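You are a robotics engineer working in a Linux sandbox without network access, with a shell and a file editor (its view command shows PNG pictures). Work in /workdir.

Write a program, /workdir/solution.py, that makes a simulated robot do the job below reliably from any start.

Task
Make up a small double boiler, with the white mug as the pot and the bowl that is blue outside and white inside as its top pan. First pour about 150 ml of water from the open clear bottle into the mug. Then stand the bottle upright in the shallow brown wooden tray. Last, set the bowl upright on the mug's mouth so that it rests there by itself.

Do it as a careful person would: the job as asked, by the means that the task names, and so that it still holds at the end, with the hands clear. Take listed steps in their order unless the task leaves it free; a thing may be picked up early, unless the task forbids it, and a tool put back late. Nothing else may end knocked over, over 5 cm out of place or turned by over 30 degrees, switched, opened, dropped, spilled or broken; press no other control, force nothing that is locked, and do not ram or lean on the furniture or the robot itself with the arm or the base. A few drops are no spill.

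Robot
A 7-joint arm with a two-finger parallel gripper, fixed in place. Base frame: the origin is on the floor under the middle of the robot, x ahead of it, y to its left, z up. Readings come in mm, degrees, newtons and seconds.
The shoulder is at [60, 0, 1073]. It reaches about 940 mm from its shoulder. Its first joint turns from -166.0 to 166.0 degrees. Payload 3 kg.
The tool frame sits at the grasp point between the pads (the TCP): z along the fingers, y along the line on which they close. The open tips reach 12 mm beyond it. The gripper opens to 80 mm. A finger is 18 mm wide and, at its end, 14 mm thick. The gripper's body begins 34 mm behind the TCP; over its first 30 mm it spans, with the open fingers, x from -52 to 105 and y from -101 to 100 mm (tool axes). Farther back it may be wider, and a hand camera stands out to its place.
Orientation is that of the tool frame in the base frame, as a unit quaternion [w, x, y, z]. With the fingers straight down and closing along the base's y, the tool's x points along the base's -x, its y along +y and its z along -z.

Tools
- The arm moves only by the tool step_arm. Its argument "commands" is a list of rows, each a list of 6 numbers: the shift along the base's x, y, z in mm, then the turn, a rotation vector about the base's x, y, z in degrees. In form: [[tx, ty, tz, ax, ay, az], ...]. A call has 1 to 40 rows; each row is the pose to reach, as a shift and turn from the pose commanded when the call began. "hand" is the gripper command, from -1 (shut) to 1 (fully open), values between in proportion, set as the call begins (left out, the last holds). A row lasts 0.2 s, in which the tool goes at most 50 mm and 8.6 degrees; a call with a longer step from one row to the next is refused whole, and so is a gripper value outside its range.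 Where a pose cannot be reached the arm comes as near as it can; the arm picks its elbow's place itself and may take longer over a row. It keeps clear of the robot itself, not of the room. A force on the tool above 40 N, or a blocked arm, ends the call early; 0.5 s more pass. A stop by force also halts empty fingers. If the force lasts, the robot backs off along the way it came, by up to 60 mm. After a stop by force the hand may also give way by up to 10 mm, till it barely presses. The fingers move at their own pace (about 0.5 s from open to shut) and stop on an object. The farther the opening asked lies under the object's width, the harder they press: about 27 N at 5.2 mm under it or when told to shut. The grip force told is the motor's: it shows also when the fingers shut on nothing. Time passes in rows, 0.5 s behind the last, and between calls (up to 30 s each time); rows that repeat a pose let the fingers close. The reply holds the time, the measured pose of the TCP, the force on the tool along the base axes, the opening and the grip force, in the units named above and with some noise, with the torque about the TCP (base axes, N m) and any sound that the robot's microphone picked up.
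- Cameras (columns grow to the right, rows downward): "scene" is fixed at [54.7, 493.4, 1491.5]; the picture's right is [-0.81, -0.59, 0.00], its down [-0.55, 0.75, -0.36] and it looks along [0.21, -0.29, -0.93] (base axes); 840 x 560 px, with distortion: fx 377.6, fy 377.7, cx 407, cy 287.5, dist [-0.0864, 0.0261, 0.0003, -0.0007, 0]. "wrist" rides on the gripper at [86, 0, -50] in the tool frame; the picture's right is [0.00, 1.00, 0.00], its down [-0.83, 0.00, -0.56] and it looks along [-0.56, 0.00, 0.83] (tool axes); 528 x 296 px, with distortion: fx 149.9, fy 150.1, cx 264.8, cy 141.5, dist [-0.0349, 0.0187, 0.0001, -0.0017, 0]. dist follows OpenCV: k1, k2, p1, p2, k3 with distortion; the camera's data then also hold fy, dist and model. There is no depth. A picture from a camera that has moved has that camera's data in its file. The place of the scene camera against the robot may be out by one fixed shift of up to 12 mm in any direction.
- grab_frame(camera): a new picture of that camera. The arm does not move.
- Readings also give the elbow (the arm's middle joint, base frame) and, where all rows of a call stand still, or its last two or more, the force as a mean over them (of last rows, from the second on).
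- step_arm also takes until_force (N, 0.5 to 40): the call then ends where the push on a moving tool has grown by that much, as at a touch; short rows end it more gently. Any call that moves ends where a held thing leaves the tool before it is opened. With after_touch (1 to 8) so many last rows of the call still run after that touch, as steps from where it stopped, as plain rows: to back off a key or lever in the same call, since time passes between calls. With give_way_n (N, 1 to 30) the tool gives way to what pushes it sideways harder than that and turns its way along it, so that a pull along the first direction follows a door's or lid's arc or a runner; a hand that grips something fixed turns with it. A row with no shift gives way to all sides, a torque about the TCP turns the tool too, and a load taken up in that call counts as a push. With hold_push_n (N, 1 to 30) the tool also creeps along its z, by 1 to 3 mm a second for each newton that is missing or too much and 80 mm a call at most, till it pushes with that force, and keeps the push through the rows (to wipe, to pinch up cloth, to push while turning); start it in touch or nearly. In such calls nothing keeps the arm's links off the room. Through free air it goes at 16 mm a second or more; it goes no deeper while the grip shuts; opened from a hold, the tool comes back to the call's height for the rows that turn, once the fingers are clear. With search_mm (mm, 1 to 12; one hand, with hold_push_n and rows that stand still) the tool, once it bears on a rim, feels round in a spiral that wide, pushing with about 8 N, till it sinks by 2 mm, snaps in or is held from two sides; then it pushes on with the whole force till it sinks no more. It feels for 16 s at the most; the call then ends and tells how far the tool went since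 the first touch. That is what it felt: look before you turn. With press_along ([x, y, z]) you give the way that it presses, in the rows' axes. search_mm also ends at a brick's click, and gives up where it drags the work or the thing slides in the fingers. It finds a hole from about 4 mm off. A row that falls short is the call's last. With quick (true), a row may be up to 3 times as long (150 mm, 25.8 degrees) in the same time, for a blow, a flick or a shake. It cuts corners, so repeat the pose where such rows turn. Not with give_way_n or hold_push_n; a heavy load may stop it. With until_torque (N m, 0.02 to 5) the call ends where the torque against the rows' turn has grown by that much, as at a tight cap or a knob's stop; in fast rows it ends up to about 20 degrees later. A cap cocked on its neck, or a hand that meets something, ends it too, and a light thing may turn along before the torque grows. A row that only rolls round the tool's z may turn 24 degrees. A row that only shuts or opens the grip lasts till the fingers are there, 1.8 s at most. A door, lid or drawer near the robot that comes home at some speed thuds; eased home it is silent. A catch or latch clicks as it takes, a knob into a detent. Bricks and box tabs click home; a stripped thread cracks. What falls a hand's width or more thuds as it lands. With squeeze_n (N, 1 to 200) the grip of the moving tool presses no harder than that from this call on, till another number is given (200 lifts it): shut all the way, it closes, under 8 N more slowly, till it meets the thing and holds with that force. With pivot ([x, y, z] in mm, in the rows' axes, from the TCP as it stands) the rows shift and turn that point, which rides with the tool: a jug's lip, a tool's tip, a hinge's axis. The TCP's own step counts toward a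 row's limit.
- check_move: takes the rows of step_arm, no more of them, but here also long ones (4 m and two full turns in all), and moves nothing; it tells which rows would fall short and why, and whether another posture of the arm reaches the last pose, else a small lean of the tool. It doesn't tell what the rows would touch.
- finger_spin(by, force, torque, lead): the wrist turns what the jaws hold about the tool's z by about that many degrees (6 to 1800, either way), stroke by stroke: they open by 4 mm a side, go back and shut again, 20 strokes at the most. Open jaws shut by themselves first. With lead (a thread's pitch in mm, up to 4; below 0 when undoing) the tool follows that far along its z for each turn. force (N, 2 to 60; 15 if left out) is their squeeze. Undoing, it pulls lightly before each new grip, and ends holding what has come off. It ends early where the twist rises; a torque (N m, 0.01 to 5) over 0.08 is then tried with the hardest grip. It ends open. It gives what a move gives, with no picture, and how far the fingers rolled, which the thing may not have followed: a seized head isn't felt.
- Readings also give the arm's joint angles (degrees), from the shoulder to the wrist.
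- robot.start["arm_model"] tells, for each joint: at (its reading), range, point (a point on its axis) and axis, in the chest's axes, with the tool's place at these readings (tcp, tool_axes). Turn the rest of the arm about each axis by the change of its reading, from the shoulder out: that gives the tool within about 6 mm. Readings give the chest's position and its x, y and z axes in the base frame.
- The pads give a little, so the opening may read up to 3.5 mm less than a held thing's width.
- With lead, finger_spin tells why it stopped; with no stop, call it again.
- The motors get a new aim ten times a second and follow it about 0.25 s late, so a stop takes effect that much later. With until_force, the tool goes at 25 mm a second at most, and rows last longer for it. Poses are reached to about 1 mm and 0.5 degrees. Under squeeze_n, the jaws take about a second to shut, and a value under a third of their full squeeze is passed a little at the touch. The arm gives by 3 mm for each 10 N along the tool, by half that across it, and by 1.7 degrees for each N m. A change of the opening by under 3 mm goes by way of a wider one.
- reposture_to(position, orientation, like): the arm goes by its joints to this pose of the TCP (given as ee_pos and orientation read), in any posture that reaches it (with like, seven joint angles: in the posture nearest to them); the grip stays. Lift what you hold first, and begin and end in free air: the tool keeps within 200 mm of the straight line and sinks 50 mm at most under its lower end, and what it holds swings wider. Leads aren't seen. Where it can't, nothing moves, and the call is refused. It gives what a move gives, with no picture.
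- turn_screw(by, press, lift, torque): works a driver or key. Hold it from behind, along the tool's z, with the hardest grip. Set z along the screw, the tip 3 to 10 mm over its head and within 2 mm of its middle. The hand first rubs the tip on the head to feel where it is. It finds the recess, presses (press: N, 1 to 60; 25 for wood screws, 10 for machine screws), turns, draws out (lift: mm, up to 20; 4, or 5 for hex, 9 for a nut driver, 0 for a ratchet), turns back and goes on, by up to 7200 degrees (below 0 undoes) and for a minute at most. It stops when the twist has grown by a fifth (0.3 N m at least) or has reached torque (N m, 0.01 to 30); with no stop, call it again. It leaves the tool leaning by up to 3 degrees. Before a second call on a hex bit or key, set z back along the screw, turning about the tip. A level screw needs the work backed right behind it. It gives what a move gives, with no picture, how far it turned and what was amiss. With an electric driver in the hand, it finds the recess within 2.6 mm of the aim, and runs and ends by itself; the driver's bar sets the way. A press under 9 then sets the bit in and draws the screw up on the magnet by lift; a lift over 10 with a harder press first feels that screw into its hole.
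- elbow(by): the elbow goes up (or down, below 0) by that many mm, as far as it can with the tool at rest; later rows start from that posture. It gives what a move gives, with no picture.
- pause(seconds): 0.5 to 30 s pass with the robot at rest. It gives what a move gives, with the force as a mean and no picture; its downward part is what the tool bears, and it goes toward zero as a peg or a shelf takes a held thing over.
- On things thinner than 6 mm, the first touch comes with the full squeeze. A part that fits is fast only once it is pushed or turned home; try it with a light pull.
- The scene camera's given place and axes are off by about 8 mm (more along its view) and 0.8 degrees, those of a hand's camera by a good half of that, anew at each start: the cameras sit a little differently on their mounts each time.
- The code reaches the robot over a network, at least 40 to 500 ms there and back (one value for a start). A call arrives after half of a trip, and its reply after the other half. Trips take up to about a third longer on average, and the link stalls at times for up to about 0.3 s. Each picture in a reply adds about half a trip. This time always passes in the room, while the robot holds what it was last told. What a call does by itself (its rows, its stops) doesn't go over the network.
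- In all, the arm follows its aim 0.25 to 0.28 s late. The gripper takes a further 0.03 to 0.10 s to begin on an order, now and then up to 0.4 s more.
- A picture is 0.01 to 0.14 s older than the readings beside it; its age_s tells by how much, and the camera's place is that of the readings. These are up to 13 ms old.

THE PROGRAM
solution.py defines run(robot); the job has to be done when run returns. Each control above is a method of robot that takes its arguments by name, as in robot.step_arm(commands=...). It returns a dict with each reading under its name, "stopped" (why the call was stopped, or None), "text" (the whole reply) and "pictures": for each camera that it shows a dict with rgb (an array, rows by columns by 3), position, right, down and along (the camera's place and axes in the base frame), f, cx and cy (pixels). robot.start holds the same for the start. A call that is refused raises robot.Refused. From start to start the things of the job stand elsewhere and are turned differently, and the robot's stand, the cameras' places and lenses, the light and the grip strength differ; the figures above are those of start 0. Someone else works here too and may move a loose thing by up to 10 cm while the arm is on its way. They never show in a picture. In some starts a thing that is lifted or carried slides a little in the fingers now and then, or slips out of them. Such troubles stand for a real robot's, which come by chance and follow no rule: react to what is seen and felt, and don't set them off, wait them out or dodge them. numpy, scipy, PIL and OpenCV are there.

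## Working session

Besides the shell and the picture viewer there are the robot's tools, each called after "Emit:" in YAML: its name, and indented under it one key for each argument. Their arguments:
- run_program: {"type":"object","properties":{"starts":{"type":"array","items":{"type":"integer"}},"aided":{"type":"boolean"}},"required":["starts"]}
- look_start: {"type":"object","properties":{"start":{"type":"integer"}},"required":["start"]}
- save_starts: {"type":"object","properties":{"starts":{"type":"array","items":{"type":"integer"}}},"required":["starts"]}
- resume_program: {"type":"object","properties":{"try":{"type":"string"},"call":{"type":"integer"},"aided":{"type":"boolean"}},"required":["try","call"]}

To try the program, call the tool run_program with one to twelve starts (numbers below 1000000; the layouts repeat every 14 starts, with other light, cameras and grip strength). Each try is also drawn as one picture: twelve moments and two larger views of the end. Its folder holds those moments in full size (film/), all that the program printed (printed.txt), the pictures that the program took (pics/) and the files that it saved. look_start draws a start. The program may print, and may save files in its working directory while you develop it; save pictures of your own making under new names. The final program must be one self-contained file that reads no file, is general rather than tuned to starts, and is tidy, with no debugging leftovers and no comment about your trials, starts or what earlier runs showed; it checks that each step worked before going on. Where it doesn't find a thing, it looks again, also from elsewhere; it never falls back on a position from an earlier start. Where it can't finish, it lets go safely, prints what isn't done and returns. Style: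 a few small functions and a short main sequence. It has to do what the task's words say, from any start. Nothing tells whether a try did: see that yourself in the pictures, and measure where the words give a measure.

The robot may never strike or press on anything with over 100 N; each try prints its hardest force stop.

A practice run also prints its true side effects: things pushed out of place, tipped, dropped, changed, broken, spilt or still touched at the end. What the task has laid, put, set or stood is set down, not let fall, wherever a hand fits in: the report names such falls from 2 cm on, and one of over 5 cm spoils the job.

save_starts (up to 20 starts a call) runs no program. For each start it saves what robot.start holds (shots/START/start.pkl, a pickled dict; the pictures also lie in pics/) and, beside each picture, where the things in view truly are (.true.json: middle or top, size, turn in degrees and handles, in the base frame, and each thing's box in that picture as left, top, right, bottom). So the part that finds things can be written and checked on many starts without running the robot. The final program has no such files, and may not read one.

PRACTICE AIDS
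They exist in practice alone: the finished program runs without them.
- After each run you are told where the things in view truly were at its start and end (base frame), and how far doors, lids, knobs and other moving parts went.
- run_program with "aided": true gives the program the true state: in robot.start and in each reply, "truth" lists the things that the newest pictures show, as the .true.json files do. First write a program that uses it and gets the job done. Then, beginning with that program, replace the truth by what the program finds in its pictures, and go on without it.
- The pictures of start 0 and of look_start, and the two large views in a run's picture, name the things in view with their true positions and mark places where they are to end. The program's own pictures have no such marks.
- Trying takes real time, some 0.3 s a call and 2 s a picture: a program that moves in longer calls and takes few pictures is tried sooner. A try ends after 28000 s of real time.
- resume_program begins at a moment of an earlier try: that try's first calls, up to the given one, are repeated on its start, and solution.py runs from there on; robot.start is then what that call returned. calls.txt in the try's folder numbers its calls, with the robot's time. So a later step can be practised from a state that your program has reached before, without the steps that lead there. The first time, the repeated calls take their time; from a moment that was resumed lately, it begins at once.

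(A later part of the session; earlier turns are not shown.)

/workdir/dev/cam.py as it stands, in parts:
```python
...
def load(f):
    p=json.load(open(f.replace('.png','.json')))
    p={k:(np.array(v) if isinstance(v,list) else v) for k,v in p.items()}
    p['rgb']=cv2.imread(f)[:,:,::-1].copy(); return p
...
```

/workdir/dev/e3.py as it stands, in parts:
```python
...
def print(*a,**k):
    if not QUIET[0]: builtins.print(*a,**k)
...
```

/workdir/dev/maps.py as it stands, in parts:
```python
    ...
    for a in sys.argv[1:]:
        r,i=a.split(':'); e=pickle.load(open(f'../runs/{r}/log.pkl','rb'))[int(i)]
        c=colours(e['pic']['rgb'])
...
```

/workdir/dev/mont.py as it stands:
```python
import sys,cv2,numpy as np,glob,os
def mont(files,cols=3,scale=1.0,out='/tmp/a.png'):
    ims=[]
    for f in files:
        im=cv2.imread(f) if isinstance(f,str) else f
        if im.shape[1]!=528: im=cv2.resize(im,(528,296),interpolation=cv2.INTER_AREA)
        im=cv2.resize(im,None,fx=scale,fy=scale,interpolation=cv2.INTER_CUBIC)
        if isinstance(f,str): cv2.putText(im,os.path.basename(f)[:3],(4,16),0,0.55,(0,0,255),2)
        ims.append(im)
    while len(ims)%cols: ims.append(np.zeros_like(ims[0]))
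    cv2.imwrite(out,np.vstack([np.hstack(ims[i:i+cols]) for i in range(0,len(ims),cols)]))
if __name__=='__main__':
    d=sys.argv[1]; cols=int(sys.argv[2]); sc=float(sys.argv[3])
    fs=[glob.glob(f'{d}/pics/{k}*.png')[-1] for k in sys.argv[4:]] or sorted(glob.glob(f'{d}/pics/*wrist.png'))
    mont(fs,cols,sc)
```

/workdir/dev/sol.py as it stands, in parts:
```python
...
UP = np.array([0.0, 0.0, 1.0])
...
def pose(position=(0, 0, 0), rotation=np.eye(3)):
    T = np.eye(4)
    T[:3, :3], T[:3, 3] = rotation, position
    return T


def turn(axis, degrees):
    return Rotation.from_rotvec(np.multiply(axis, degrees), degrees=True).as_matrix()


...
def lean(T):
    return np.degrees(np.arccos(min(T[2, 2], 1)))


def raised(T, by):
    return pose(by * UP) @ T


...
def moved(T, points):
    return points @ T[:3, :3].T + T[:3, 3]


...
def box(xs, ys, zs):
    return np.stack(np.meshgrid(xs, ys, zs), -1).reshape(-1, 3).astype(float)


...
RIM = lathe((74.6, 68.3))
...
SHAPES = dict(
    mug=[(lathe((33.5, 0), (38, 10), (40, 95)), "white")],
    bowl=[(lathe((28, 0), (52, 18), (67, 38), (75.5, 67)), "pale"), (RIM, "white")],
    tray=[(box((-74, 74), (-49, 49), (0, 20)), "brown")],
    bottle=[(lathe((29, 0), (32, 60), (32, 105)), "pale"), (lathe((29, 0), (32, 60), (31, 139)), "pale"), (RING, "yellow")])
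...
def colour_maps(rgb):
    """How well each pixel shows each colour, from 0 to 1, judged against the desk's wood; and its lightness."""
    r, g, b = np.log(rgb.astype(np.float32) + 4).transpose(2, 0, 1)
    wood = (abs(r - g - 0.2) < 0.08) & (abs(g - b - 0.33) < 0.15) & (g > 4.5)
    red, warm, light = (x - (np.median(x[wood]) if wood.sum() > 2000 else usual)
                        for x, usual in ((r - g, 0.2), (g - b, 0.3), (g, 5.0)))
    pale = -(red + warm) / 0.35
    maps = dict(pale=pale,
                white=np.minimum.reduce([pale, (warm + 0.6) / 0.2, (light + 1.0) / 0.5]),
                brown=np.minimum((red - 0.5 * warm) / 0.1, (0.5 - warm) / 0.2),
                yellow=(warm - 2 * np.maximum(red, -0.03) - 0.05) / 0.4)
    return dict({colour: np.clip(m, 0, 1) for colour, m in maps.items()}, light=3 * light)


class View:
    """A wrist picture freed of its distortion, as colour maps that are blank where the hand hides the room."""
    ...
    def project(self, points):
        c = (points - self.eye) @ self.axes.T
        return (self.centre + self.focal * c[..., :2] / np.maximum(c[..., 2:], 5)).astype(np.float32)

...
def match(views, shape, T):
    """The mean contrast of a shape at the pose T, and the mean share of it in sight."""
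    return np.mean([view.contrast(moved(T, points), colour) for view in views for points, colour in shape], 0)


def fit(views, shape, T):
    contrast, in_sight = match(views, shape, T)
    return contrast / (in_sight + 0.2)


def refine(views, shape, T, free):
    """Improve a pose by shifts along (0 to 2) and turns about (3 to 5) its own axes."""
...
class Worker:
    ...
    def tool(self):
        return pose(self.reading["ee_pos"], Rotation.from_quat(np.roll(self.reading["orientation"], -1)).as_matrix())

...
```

```bash
cd /workdir/dev
cat > t_bowl2.py <<'EOF'
import pickle,glob,sys,time
from sol import *
np.set_printoptions(precision=1,suppress=True,linewidth=200)
def fit_bowl2(view, guess, pivot, slides=(0,)):
    shape, tilts = SHAPES["bowl"] + [(RIM, "light")], range(-28, 29, 7)
    starts = [pivot @ pose(slide * UP, turn([x, y, 0], 1)) @ inv(pivot) @ guess for x, y, slide in box(tilts, tilts, slides)]
    starts.sort(key=lambda T: -match([view], SHAPES["bowl"], T)[0])
    fits = [refine([view], shape, T, [0, 1, 2, 3, 4]) for T in starts[:3]+[guess]]
    return max(fits, key=lambda T: match([view], shape, T)[0])
for f in sorted(glob.glob(f'../runs/{sys.argv[1]}/log.pkl')):
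    L=pickle.load(open(f,'rb'))
    for i,e in enumerate(L):
        t=e['truth'].get('bowl')
        if not t or t['centre'][2]<800: continue
        v=View(e['pic'],e['tool'],e['width'],e['mount']); t0=time.time()
        if e['held']=='bowl':
            g=v.tool@e['grasp']; T=fit_bowl2(v,g,v.tool,(0,7,14))
        elif e['tag'].endswith('seat_bowl') or (e['tag'].endswith('rep') and e['width']>40):
            g=raised(e['things']['mug'],93); T=fit_bowl2(v,g,raised(g,22))
        else: continue
        print(f[8:-8],i,e['held'],'err',moved(T,34*UP)-t['centre'],f"lean {lean(T):.1f} true {t['tilt']} fit {fit([v],SHAPES['bowl'],T):.2f} {time.time()-t0:.1f}s", '<<<<' if abs(lean(T)-t['tilt'])>2.5 else '')
EOF
(python t_bowl2.py '012*' > /tmp/b1.txt &) ; python t_bowl2.py '013*' > /tmp/b2.txt; sleep 5; grep -c . /tmp/b1.txt /tmp/b2.txt; cat /tmp/b1.txt; grep '<<<' /tmp/b2.txt
```

```text
/tmp/b1.txt:67
/tmp/b2.txt:85
012_start20 24 bowl err [ 0.6  1.8 -0.5] lean 2.7 true 3 fit 0.43 2.4s 
012_start20 25 bowl err [ 1.4  2.5 -0.1] lean 1.3 true 2 fit 0.27 2.5s 
012_start20 26 bowl err [ 1.3  2.3 -1. ] lean 0.5 true 2 fit 0.27 2.2s 
012_start20 27 None err [-0.4  0.  -0.6] lean 9.9 true 10 fit 0.67 2.2s 
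012_start20 31 bowl err [2.4 0.4 1.5] lean 8.5 true 8 fit 0.53 3.0s 
012_start20 32 bowl err [2.3 0.8 1.2] lean 0.3 true 0 fit 0.46 2.3s 
012_start20 33 bowl err [2.2 0.9 0.5] lean 0.3 true 0 fit 0.49 2.2s 
012_start20 34 None err [-0.9 -0.   1.2] lean 7.9 true 7 fit 0.73 1.7s 
012_start20 38 bowl err [-0.2  2.6  0.2] lean 7.4 true 6 fit 0.35 2.0s 
012_start20 39 bowl err [ 2.5  2.2 -0.5] lean 0.8 true 2 fit 0.32 2.1s 
012_start20 40 bowl err [ 1.2  3.5 -0.2] lean 0.5 true 1 fit 0.35 2.1s 
012_start20 41 None err [-1.8  1.   0.6] lean 6.3 true 7 fit 0.73 1.9s 
012_start20 45 bowl err [1.6 1.7 0.4] lean 7.9 true 8 fit 0.44 2.3s 
012_start20 46 bowl err [1.7 1.3 0.5] lean 0.2 true 0 fit 0.37 2.0s 
012_start20 47 bowl err [1.8 2.1 0.4] lean 0.4 true 0 fit 0.46 2.4s 
012_start20 48 None err [-0.1 -0.4  1.6] lean 8.5 true 8 fit 0.72 2.0s 
012_start20 52 bowl err [ 1.6  3.  -0.2] lean 9.0 true 8 fit 0.36 2.1s 
012_start20 53 bowl err [ 2.3  1.9 -0.8] lean 0.2 true 1 fit 0.33 2.1s 
012_start20 54 bowl err [ 1.6  3.3 -0.5] lean 0.5 true 1 fit 0.32 2.4s 
012_start20 55 None err [-1.   0.6  0. ] lean 8.9 true 9 fit 0.72 2.0s 
012_start21 24 bowl err [-3.8  3.4 -1.6] lean 3.3 true 2 fit 0.49 2.6s 
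012_start21 25 bowl err [-3.8  3.7 -1.7] lean 0.3 true 1 fit 0.51 2.3s 
012_start21 26 bowl err [-3.7  3.4 -1.5] lean 0.4 true 2 fit 0.49 2.5s 
012_start21 27 None err [-0.3  2.7  1.2] lean 2.5 true 0 fit 0.65 2.1s <<<<
012_start24 33 bowl err [0.5 0.1 0.1] lean 2.5 true 2 fit 0.41 2.0s 
012_start24 34 bowl err [ 0.9  2.6 -0. ] lean 1.2 true 1 fit 0.27 2.2s 
012_start24 35 bowl err [ 0.4  2.2 -0. ] lean 0.3 true 1 fit 0.26 2.2s 
012_start24 36 None err [-1.8  0.4  0.5] lean 12.9 true 13 fit 0.71 2.0s 
012_start24 40 bowl err [1.8 1.7 0.4] lean 9.9 true 10 fit 0.53 2.1s 
012_start24 41 bowl err [2.2 0.9 0.3] lean 0.1 true 1 fit 0.45 2.2s 
012_start24 42 bowl err [2.  1.1 1.2] lean 0.2 true 0 fit 0.50 2.1s 
012_start24 43 None err [-1.7  0.7  1.1] lean 4.0 true 2 fit 0.73 2.1s 
012_start25 24 bowl err [ 1.3  1.9 -0.4] lean 3.9 true 4 fit 0.40 2.8s 
012_start25 33 bowl err [ 1.8  0.1 -0.6] lean 35.6 true 36 fit 0.60 2.2s 
012_start25 34 bowl err [ 5.5 -4.8 -4.1] lean 27.2 true 28 fit 0.51 2.3s 
012_start25 39 bowl err [-0.4  1.3 -0.1] lean 19.7 true 20 fit 0.59 2.3s 
012_start25 40 bowl err [  9.6  -5.7 -11.7] lean 11.1 true 22 fit 0.33 1.7s <<<<
012_start25 41 bowl err [  2.1  -5.2 -13.7] lean 8.7 true 27 fit 0.30 2.0s <<<<
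012_start25 42 None err [-0.3  0.3  2.9] lean 8.3 true 9 fit 0.74 1.8s 
012_start25 46 bowl err [ 2.6  0.8 -0.1] lean 7.3 true 7 fit 0.32 2.6s 
012_start25 47 bowl err [ 2.   1.  -0.4] lean 0.7 true 1 fit 0.30 2.5s 
012_start25 48 bowl err [ 2.2  1.6 -0.5] lean 0.1 true 1 fit 0.29 2.3s 
012_start25 49 None err [ 1.6 -1.2 -0.1] lean 12.5 true 13 fit 0.72 1.8s 
012_start26 24 bowl err [0.  2.6 1. ] lean 1.1 true 1 fit 0.39 2.5s 
012_start26 25 bowl err [ 3.1 -2.4 -0.5] lean 3.0 true 2 fit 0.26 2.5s 
012_start26 26 bowl err [ 2.5 -3.1 -1.4] lean 0.4 true 1 fit 0.28 2.2s 
012_start26 27 None err [ 0.7 -1.9  1.3] lean 0.8 true 1 fit 0.72 1.6s 
012_start27 31 bowl err [-2.5  0.8 -1.2] lean 3.1 true 3 fit 0.52 2.2s 
012_start27 32 bowl err [-3.2  0.9 -2.4] lean 0.1 true 1 fit 0.41 2.6s 
012_start27 33 bowl err [-7.3  3.8 -4.4] lean 1.1 true 1 fit 0.45 2.2s 
012_start27 34 None err [2.  0.4 1.9] lean 13.6 true 11 fit 0.62 2.1s <<<<
012_start27 38 bowl err [-1.4  1.  -3.7] lean 8.2 true 12 fit 0.31 2.4s <<<<
012_start27 39 bowl err [0.2 1.8 0.3] lean 0.8 true 1 fit 0.44 2.1s 
012_start27 40 bowl err [-0.4  1.8 -0.5] lean 0.2 true 1 fit 0.48 2.2s 
012_start27 41 None err [-1.2 -2.1 -0. ] lean 12.0 true 11 fit 0.65 1.9s 
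012_start27 45 bowl err [ 1.   1.1 -0.9] lean 15.5 true 16 fit 0.27 2.1s 
012_start27 46 bowl err [-0.1  0.9 -0.3] lean 0.6 true 1 fit 0.44 2.2s 
012_start27 47 bowl err [-0.1  1.1 -0.2] lean 0.5 true 1 fit 0.48 2.6s 
012_start27 48 None err [-0.6 -2.8  0.9] lean 10.7 true 9 fit 0.68 1.3s 
012_start27 52 bowl err [ 0.1  0.6 -0.3] lean 11.6 true 11 fit 0.29 2.2s 
012_start27 53 bowl err [0.1 0.6 0. ] lean 0.7 true 1 fit 0.50 2.0s 
012_start27 54 bowl err [ 0.   0.6 -0.1] lean 0.1 true 1 fit 0.50 2.3s 
012_start27 55 None err [-1.2 -2.7  0.7] lean 11.8 true 11 fit 0.66 1.7s 
012_start27 59 bowl err [-1.1  4.6 -1.6] lean 11.6 true 12 fit 0.57 2.2s 
012_start27 60 bowl err [-0.2  1.9 -0.7] lean 1.6 true 2 fit 0.52 2.6s 
012_start27 61 bowl err [-5.3 13.  -7. ] lean 19.1 true 20 fit 0.49 1.9s 
012_start27 62 None err [-1.2 -4.4  5.5] lean 17.0 true 15 fit 0.68 2.1s 
013_start20 21 bowl err [  4.2  -0.6 -16.2] lean 9.8 true 6 fit 0.27 2.2s <<<<
013_start20 47 bowl err [  9.3  -7.4 -22.2] lean 11.5 true 5 fit 0.23 2.6s <<<<
013_start20 48 bowl err [ -3.3 -17.1 -29.1] lean 32.2 true 6 fit 0.22 2.1s <<<<
013_start20 49 bowl err [ -3.5 -14.8 -29.2] lean 32.1 true 3 fit 0.23 2.1s <<<<
013_start20 51 None err [ 1.9  5.9 -5.4] lean 4.0 true 9 fit 0.28 2.2s <<<<
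013_start20 53 bowl err [ 44.5 -22.9 -28.9] lean 12.2 true 9 fit 0.23 2.3s <<<<
013_start20 54 bowl err [-13.3  -8.1 -21.2] lean 28.5 true 9 fit 0.21 1.8s <<<<
013_start20 56 bowl err [-14.9  -6.2 -20.4] lean 30.6 true 6 fit 0.27 2.0s <<<<
013_start20 63 bowl err [  6.   -4.6 -11.8] lean 4.9 true 2 fit 0.25 2.5s <<<<
013_start20 75 bowl err [ -0.7  -1.7 -14.3] lean 36.3 true 18 fit 0.37 1.8s <<<<
013_start20 76 bowl err [ -2.   -4.1 -15.5] lean 34.9 true 13 fit 0.28 2.0s <<<<
013_start20 77 bowl err [ -3.1  -3.3 -15.6] lean 31.7 true 10 fit 0.24 2.2s <<<<
013_start20 78 bowl err [ -4.3  -3.  -17.6] lean 33.0 true 8 fit 0.23 1.4s <<<<
013_start20 79 bowl err [ -3.   -4.7 -18.1] lean 30.9 true 5 fit 0.23 1.8s <<<<
013_start20 87 bowl err [ 14.7  -7.4 -11.7] lean 2.7 true 21 fit 0.20 1.8s <<<<
013_start20 88 bowl err [ 10.2  -7.5 -13. ] lean 6.1 true 24 fit 0.19 1.9s <<<<
013_start20 89 bowl err [ 16.4  -7.7 -13.2] lean 0.3 true 21 fit 0.19 1.7s <<<<
013_start20 90 bowl err [ 14.5  -7.2 -13.2] lean 0.4 true 21 fit 0.20 2.0s <<<<
013_start20 91 None err [  8.7   8.4 -18.2] lean 2.1 true 22 fit 0.24 1.5s <<<<
```

```bash
cd /workdir/dev; cat > vb.py <<'EOF'
import pickle,sys
from sol import *
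from mont import mont
exec(open('t_bowl2.py').read().split('for f in')[0])
ims=[]
for a in sys.argv[1:]:
    r,i=a.split(':'); e=pickle.load(open(f'../runs/{r}/log.pkl','rb'))[int(i)]
    v=View(e['pic'],e['tool'],e['width'],e['mount']); g=v.tool@e['grasp']; T=fit_bowl2(v,g,v.tool,(0,7,14))
    im=v.rgb[:,:,::-1].copy(); im[np.isnan(v.maps['pale'])]//=2
    for TT,c in ((g,(0,255,0)),(T,(0,0,255))):
        for p,_ in SHAPES['bowl']: cv2.polylines(im,[cv2.convexHull(v.project(moved(TT,p))).round().astype(np.int32)],True,c,1)
    cv2.putText(im,a,(4,305),0,0.55,(0,0,255),2); ims.append(im[:,:360]); ims.append(np.repeat(np.uint8(255*np.nan_to_num(v.maps['white'],nan=.3))[:,:360,None],3,2))
mont(ims,4)
EOF
python vb.py 013_start20:21 013_start20:48 013_start20:53 013_start20:63 013_start20:75 012_start25:40 012_start27:33 012_start20:26
```

```text
(no output)
```

View /tmp/a.png

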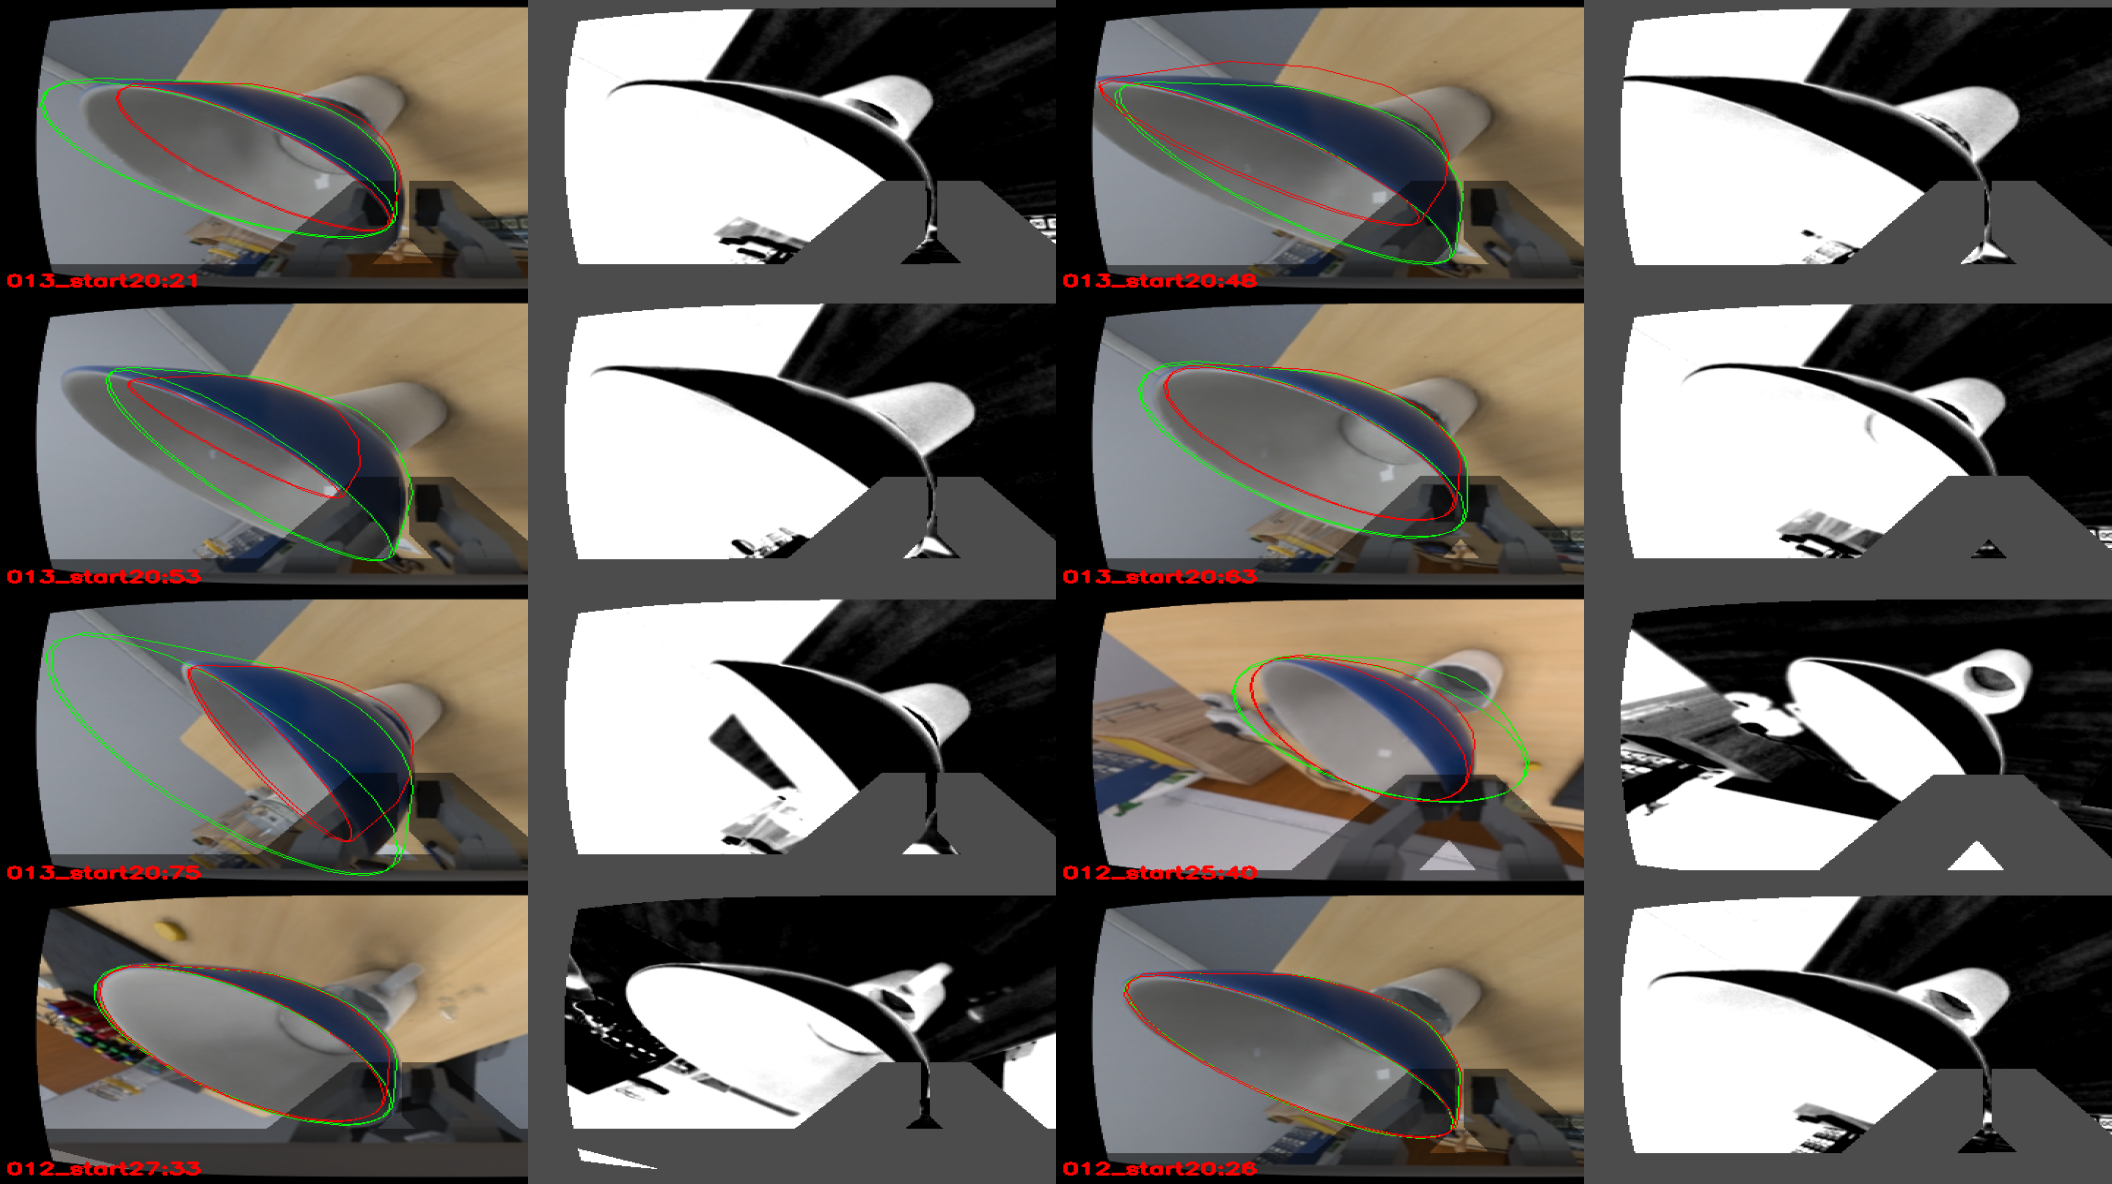

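```bash
cd /workdir/dev; python - <<'EOF'
s=open('sol.py').read()
a='''                brown=np.minimum('''
assert s.count(a)==1
s=s.replace(a,'''                blue=(-red - warm - 0.8) / 0.4,
'''+a)
open('sol.py','w').write(s)
EOF
cat > t_bowl3.py <<'EOF'
import pickle,glob,sys,time
from sol import *
np.set_printoptions(precision=1,suppress=True,linewidth=200)
BODY=SHAPES['bowl'][0][0]
FULL=SHAPES['bowl']+[(RIM,'light'),(BODY,'blue')]
def fit3(view, guess, pivot, slides):
    tilts = range(-28, 29, 7)
    def varied(x): return pivot @ pose(x[2] * UP, turn([x[0], x[1], 0], 1)) @ inv(pivot) @ guess
    score=lambda x: -match([view],FULL,varied(x))[0]
    x=min(box(tilts,tilts,slides),key=score)
    x=minimize(score,x,method='Nelder-Mead',options=dict(initial_simplex=x+3*np.eye(4)[:,1:],xatol=0.1,fatol=1e-4)).x
    A=varied(x); return A,refine([view],FULL,A,[0,1,2,3,4])
if __name__=='__main__':
  E=[]
  for f in sorted(glob.glob(f'../runs/{sys.argv[1]}/log.pkl')):
    L=pickle.load(open(f,'rb')); first=None; prevheld=None
    for i,e in enumerate(L):
        t=e['truth'].get('bowl')
        if e['held']=='bowl' and prevheld!='bowl': first=e['grasp']
        prevheld=e['held']
        if not t or t['centre'][2]<800: continue
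        v=View(e['pic'],e['tool'],e['width'],e['mount']); t0=time.time()
        if e['held']=='bowl': A,T=fit3(v,v.tool@first,v.tool,(0,7,14))
        elif e['tag'].endswith('seat_bowl') or (e['tag'].endswith('rep') and e['width']>40):
            g=pose([*e['L']['mug'][:2]+(1.5,-1),833]); A,T=fit3(v,g,raised(g,22),(0,))
        else: continue
        ea,et=moved(A,34*UP)-t['centre'],moved(T,34*UP)-t['centre']; E.append([e['held']=='bowl',norm(ea),norm(et),abs(lean(A)-t['tilt']),abs(lean(T)-t['tilt'])])
        if max(E[-1][1:3])>5.5 or max(E[-1][3:])>2.5: print(f[8:-8],i,e['held'],'err',ea,et,f"lean {lean(A):.1f} {lean(T):.1f} true {t['tilt']} fit {fit([v],SHAPES['bowl'],T):.2f} {time.time()-t0:.1f}s")
  E=np.array(E)
  for h in (0,1): print(h,(E[:,0]==h).sum(),np.percentile(E[E[:,0]==h,1:],[50,90],axis=0).tolist())
EOF
(python t_bowl3.py '012*' > /tmp/b1.txt &) ; python t_bowl3.py '013*' > /tmp/b2.txt; sleep 5; cat /tmp/b1.txt /tmp/b2.txt
```

```text
012_start20 25 bowl err [ 0.1 -5.7  2.8] [13.9 -3.6 -4.1] lean 6.9 1.2 true 2 fit 0.21 1.4s
012_start20 26 bowl err [ 0.1 -5.7  2.5] [ 0.8 -4.2  2. ] lean 6.8 7.0 true 2 fit 0.22 1.4s
012_start20 41 None err [ 1.  -0.4 -2.1] [-1.9  1.   0.5] lean 11.3 6.0 true 7 fit 0.72 0.6s
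012_start20 54 bowl err [-3.4 -0.6 -6.6] [-2.2  0.9 -8.2] lean 6.0 6.3 true 1 fit 0.26 0.7s
012_start20 55 None err [ 0.7 -0.9 -1.3] [-2.2  0.3  1.1] lean 12.0 9.0 true 9 fit 0.72 0.5s
012_start21 25 bowl err [-1.6 -0.8 -0.3] [-4.6  4.4 -2. ] lean 0.5 0.4 true 1 fit 0.51 0.8s
012_start21 27 None err [ 1.7 -0.7  5.5] [-0.7  2.7  0.6] lean 1.3 2.3 true 0 fit 0.65 0.6s
012_start24 33 bowl err [ 4.  -2.2 -6.1] [ 4.  -2.  -6.2] lean 6.7 6.7 true 2 fit 0.23 0.7s
012_start24 34 bowl err [ -9.1  -7.7 -15.4] [ -6.9  -7.  -16.5] lean 13.6 13.5 true 1 fit 0.14 0.7s
012_start24 35 bowl err [ -8.9  -8.4 -13.4] [ -1.2  -3.8 -17.9] lean 12.5 12.2 true 1 fit 0.21 0.9s
012_start24 42 bowl err [-0.7  7.  -5.8] [-2.7  9.5 -1.7] lean 6.1 1.5 true 0 fit 0.47 0.8s
012_start25 24 bowl err [ 2.9 -5.  -3.6] [ 1.7  1.5 -0.7] lean 6.3 3.9 true 4 fit 0.39 1.0s
012_start25 33 bowl err [ 3.3 -2.1 -1.9] [ 5.4 -1.5 -3.9] lean 35.6 35.2 true 36 fit 0.58 0.9s
012_start25 39 bowl err [ 9.  -1.9 -5.3] [ 7.2 -0.4 -5.8] lean 19.7 18.6 true 20 fit 0.54 0.8s
012_start25 40 bowl err [ 6.3 -5.5 -4.6] [ 4.4 -0.6 -1.4] lean 22.5 21.0 true 22 fit 0.56 0.7s
012_start25 41 bowl err [ 6.6 -2.3 -0.2] [ 7.  -0.8 -4.3] lean 29.7 26.4 true 27 fit 0.47 0.7s
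012_start26 24 bowl err [ 4.3 -2.5 -6.8] [12.1 -7.4 -4. ] lean 7.7 3.1 true 1 fit 0.35 0.8s
012_start26 26 bowl err [-0.2 -4.6 -0.8] [ 3.2 -8.  -2.1] lean 5.0 2.7 true 1 fit 0.25 0.8s
012_start27 34 None err [ 1.2 -0.8  1.3] [2.  0.3 2. ] lean 11.4 13.5 true 11 fit 0.62 0.5s
012_start27 45 bowl err [-4.7 -2.3  0.1] [-3.   3.7 -3.6] lean 18.4 16.8 true 16 fit 0.27 1.0s
012_start27 46 bowl err [-4.1 -4.3 -1.2] [-4.3 -3.8 -1.3] lean 3.5 3.6 true 1 fit 0.34 1.0s
012_start27 47 bowl err [-7.   3.9 -8.2] [-8.1  0.1 -9.3] lean 7.0 8.9 true 1 fit 0.34 0.8s
012_start27 55 None err [ 1.2 -1.1 -0.9] [-1.3 -2.5  0.4] lean 7.3 12.0 true 11 fit 0.66 0.5s
012_start27 60 bowl err [-2.   6.1 -8. ] [-3.2 11.4 -3.7] lean 5.2 0.3 true 2 fit 0.49 0.8s
012_start27 61 bowl err [-1.3  0.6 -0.7] [-2.9  8.2 -4.2] lean 14.9 19.6 true 20 fit 0.49 0.9s
012_start27 62 None err [ 0.6  1.8 -1. ] [-1.4 -3.9  4.9] lean 14.9 16.8 true 15 fit 0.69 0.7s
0 16 [[2.1679957356548205, 2.2992739261098736, 1.3108313163410212, 1.016639892488707], [4.021840190393383, 3.261340095773381, 3.3096448335597626, 2.184599249858013]]
1 51 [[3.082009384394415, 2.8721441317790246, 0.9147573084359291, 0.7712553785777212], [9.569161607425006, 12.319421103993314, 5.137174370060315, 4.712912366740831]]
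013_start20 8 bowl err [ 5.4 -0.1 -6.4] [24.1  4.7 -7.4] lean 7.7 5.3 true 2 fit 0.35 1.2s
013_start20 10 bowl err [-0.1 -0.8  5.1] [ 1.2 -1.3  4.5] lean 6.7 6.5 true 3 fit 0.24 1.2s
013_start20 21 bowl err [ 1.7 -3.6  2.5] [ 1.8 -3.3  2.5] lean 2.6 2.7 true 6 fit 0.24 0.8s
013_start20 23 None err [10.8 -7.8 -7.6] [ 12.1  -6.5 -10.3] lean 5.8 4.1 true 0 fit 0.24 0.6s
013_start20 24 None err [ 11.9 -10.5  -2.4] [ 1.6  2.  -3.5] lean 9.0 2.8 true 0 fit 0.42 0.5s
013_start20 28 bowl err [-1.1 -4.1  1.9] [-0.1  2.9  0.4] lean 7.9 1.8 true 3 fit 0.33 0.8s
013_start20 49 bowl err [ -1.7  -7.2 -14.1] [  3.5   1.2 -20.2] lean 10.3 9.6 true 3 fit 0.24 0.8s
013_start20 50 bowl err [ -2.4  -7.9 -16.9] [  1.6  -3.  -20.9] lean 11.6 11.6 true 4 fit 0.22 0.9s
013_start20 53 bowl err [ -0.8  -8.6 -18.5] [ 15.5  -2.  -25.7] lean 13.3 10.6 true 9 fit 0.25 0.9s
013_start20 55 bowl err [ -1.1  -7.  -20. ] [  3.4   0.5 -22.5] lean 14.2 13.1 true 2 fit 0.25 0.7s
013_start20 58 bowl err [ 1.9 -1.1 -2.3] [10.5 -2.2 -3.5] lean 8.5 3.8 true 3 fit 0.32 0.9s
013_start20 77 bowl err [ -1.   -4.6 -11. ] [  4.8  -1.2 -11.7] lean 16.5 15.6 true 10 fit 0.25 0.8s
013_start20 78 bowl err [ -8.5  -9.1 -23.3] [ -8.5  -9.1 -23.3] lean 27.1 27.2 true 8 fit 0.16 0.6s
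013_start20 79 bowl err [ -7.8 -10.3 -23.7] [ -6.3 -10.7 -24.4] lean 25.1 25.1 true 5 fit 0.15 0.7s
013_start20 86 bowl err [ 4.2 -1.1 -1.1] [ 5.7  0.3 -0.8] lean 9.9 9.9 true 10 fit 0.23 0.7s
013_start20 87 bowl err [ 5.1 -3.8 -3.3] [ 6.5  1.7 -3.2] lean 17.9 17.4 true 21 fit 0.22 0.8s
013_start20 88 bowl err [  8.6 -10.8 -18.3] [ 28.4  -0.7 -16.3] lean 10.0 9.2 true 24 fit 0.12 0.9s
013_start20 89 bowl err [  7.1  -8.7 -19.9] [ 36.3   0.8 -16.9] lean 5.3 5.2 true 21 fit 0.14 0.9s
013_start20 90 bowl err [  7.3  -7.9 -19.8] [  9.2   2.6 -19.4] lean 5.3 5.2 true 21 fit 0.15 0.8s
013_start20 91 None err [ -1.4  -1.8 -17.3] [  0.1  -3.7 -17.5] lean 0.9 0.6 true 22 fit 0.21 0.7s
013_start20 92 None err [-4.9 -3.1 -0.4] [-0.6  1.3 -2.3] lean 18.7 19.2 true 22 fit 0.27 0.6s
0 24 [[3.3942221421657726, 2.4013649827027974, 1.034866504859918, 0.6127254059913643], [12.463750432902161, 4.614525519107678, 5.026453870312946, 2.811357253067243]]
1 61 [[2.9231619837207528, 3.1796232843435615, 0.9060732273530265, 0.7992643200033878], [20.441860853969562, 22.78804953640674, 7.644113896055542, 7.556691042911803]]
```

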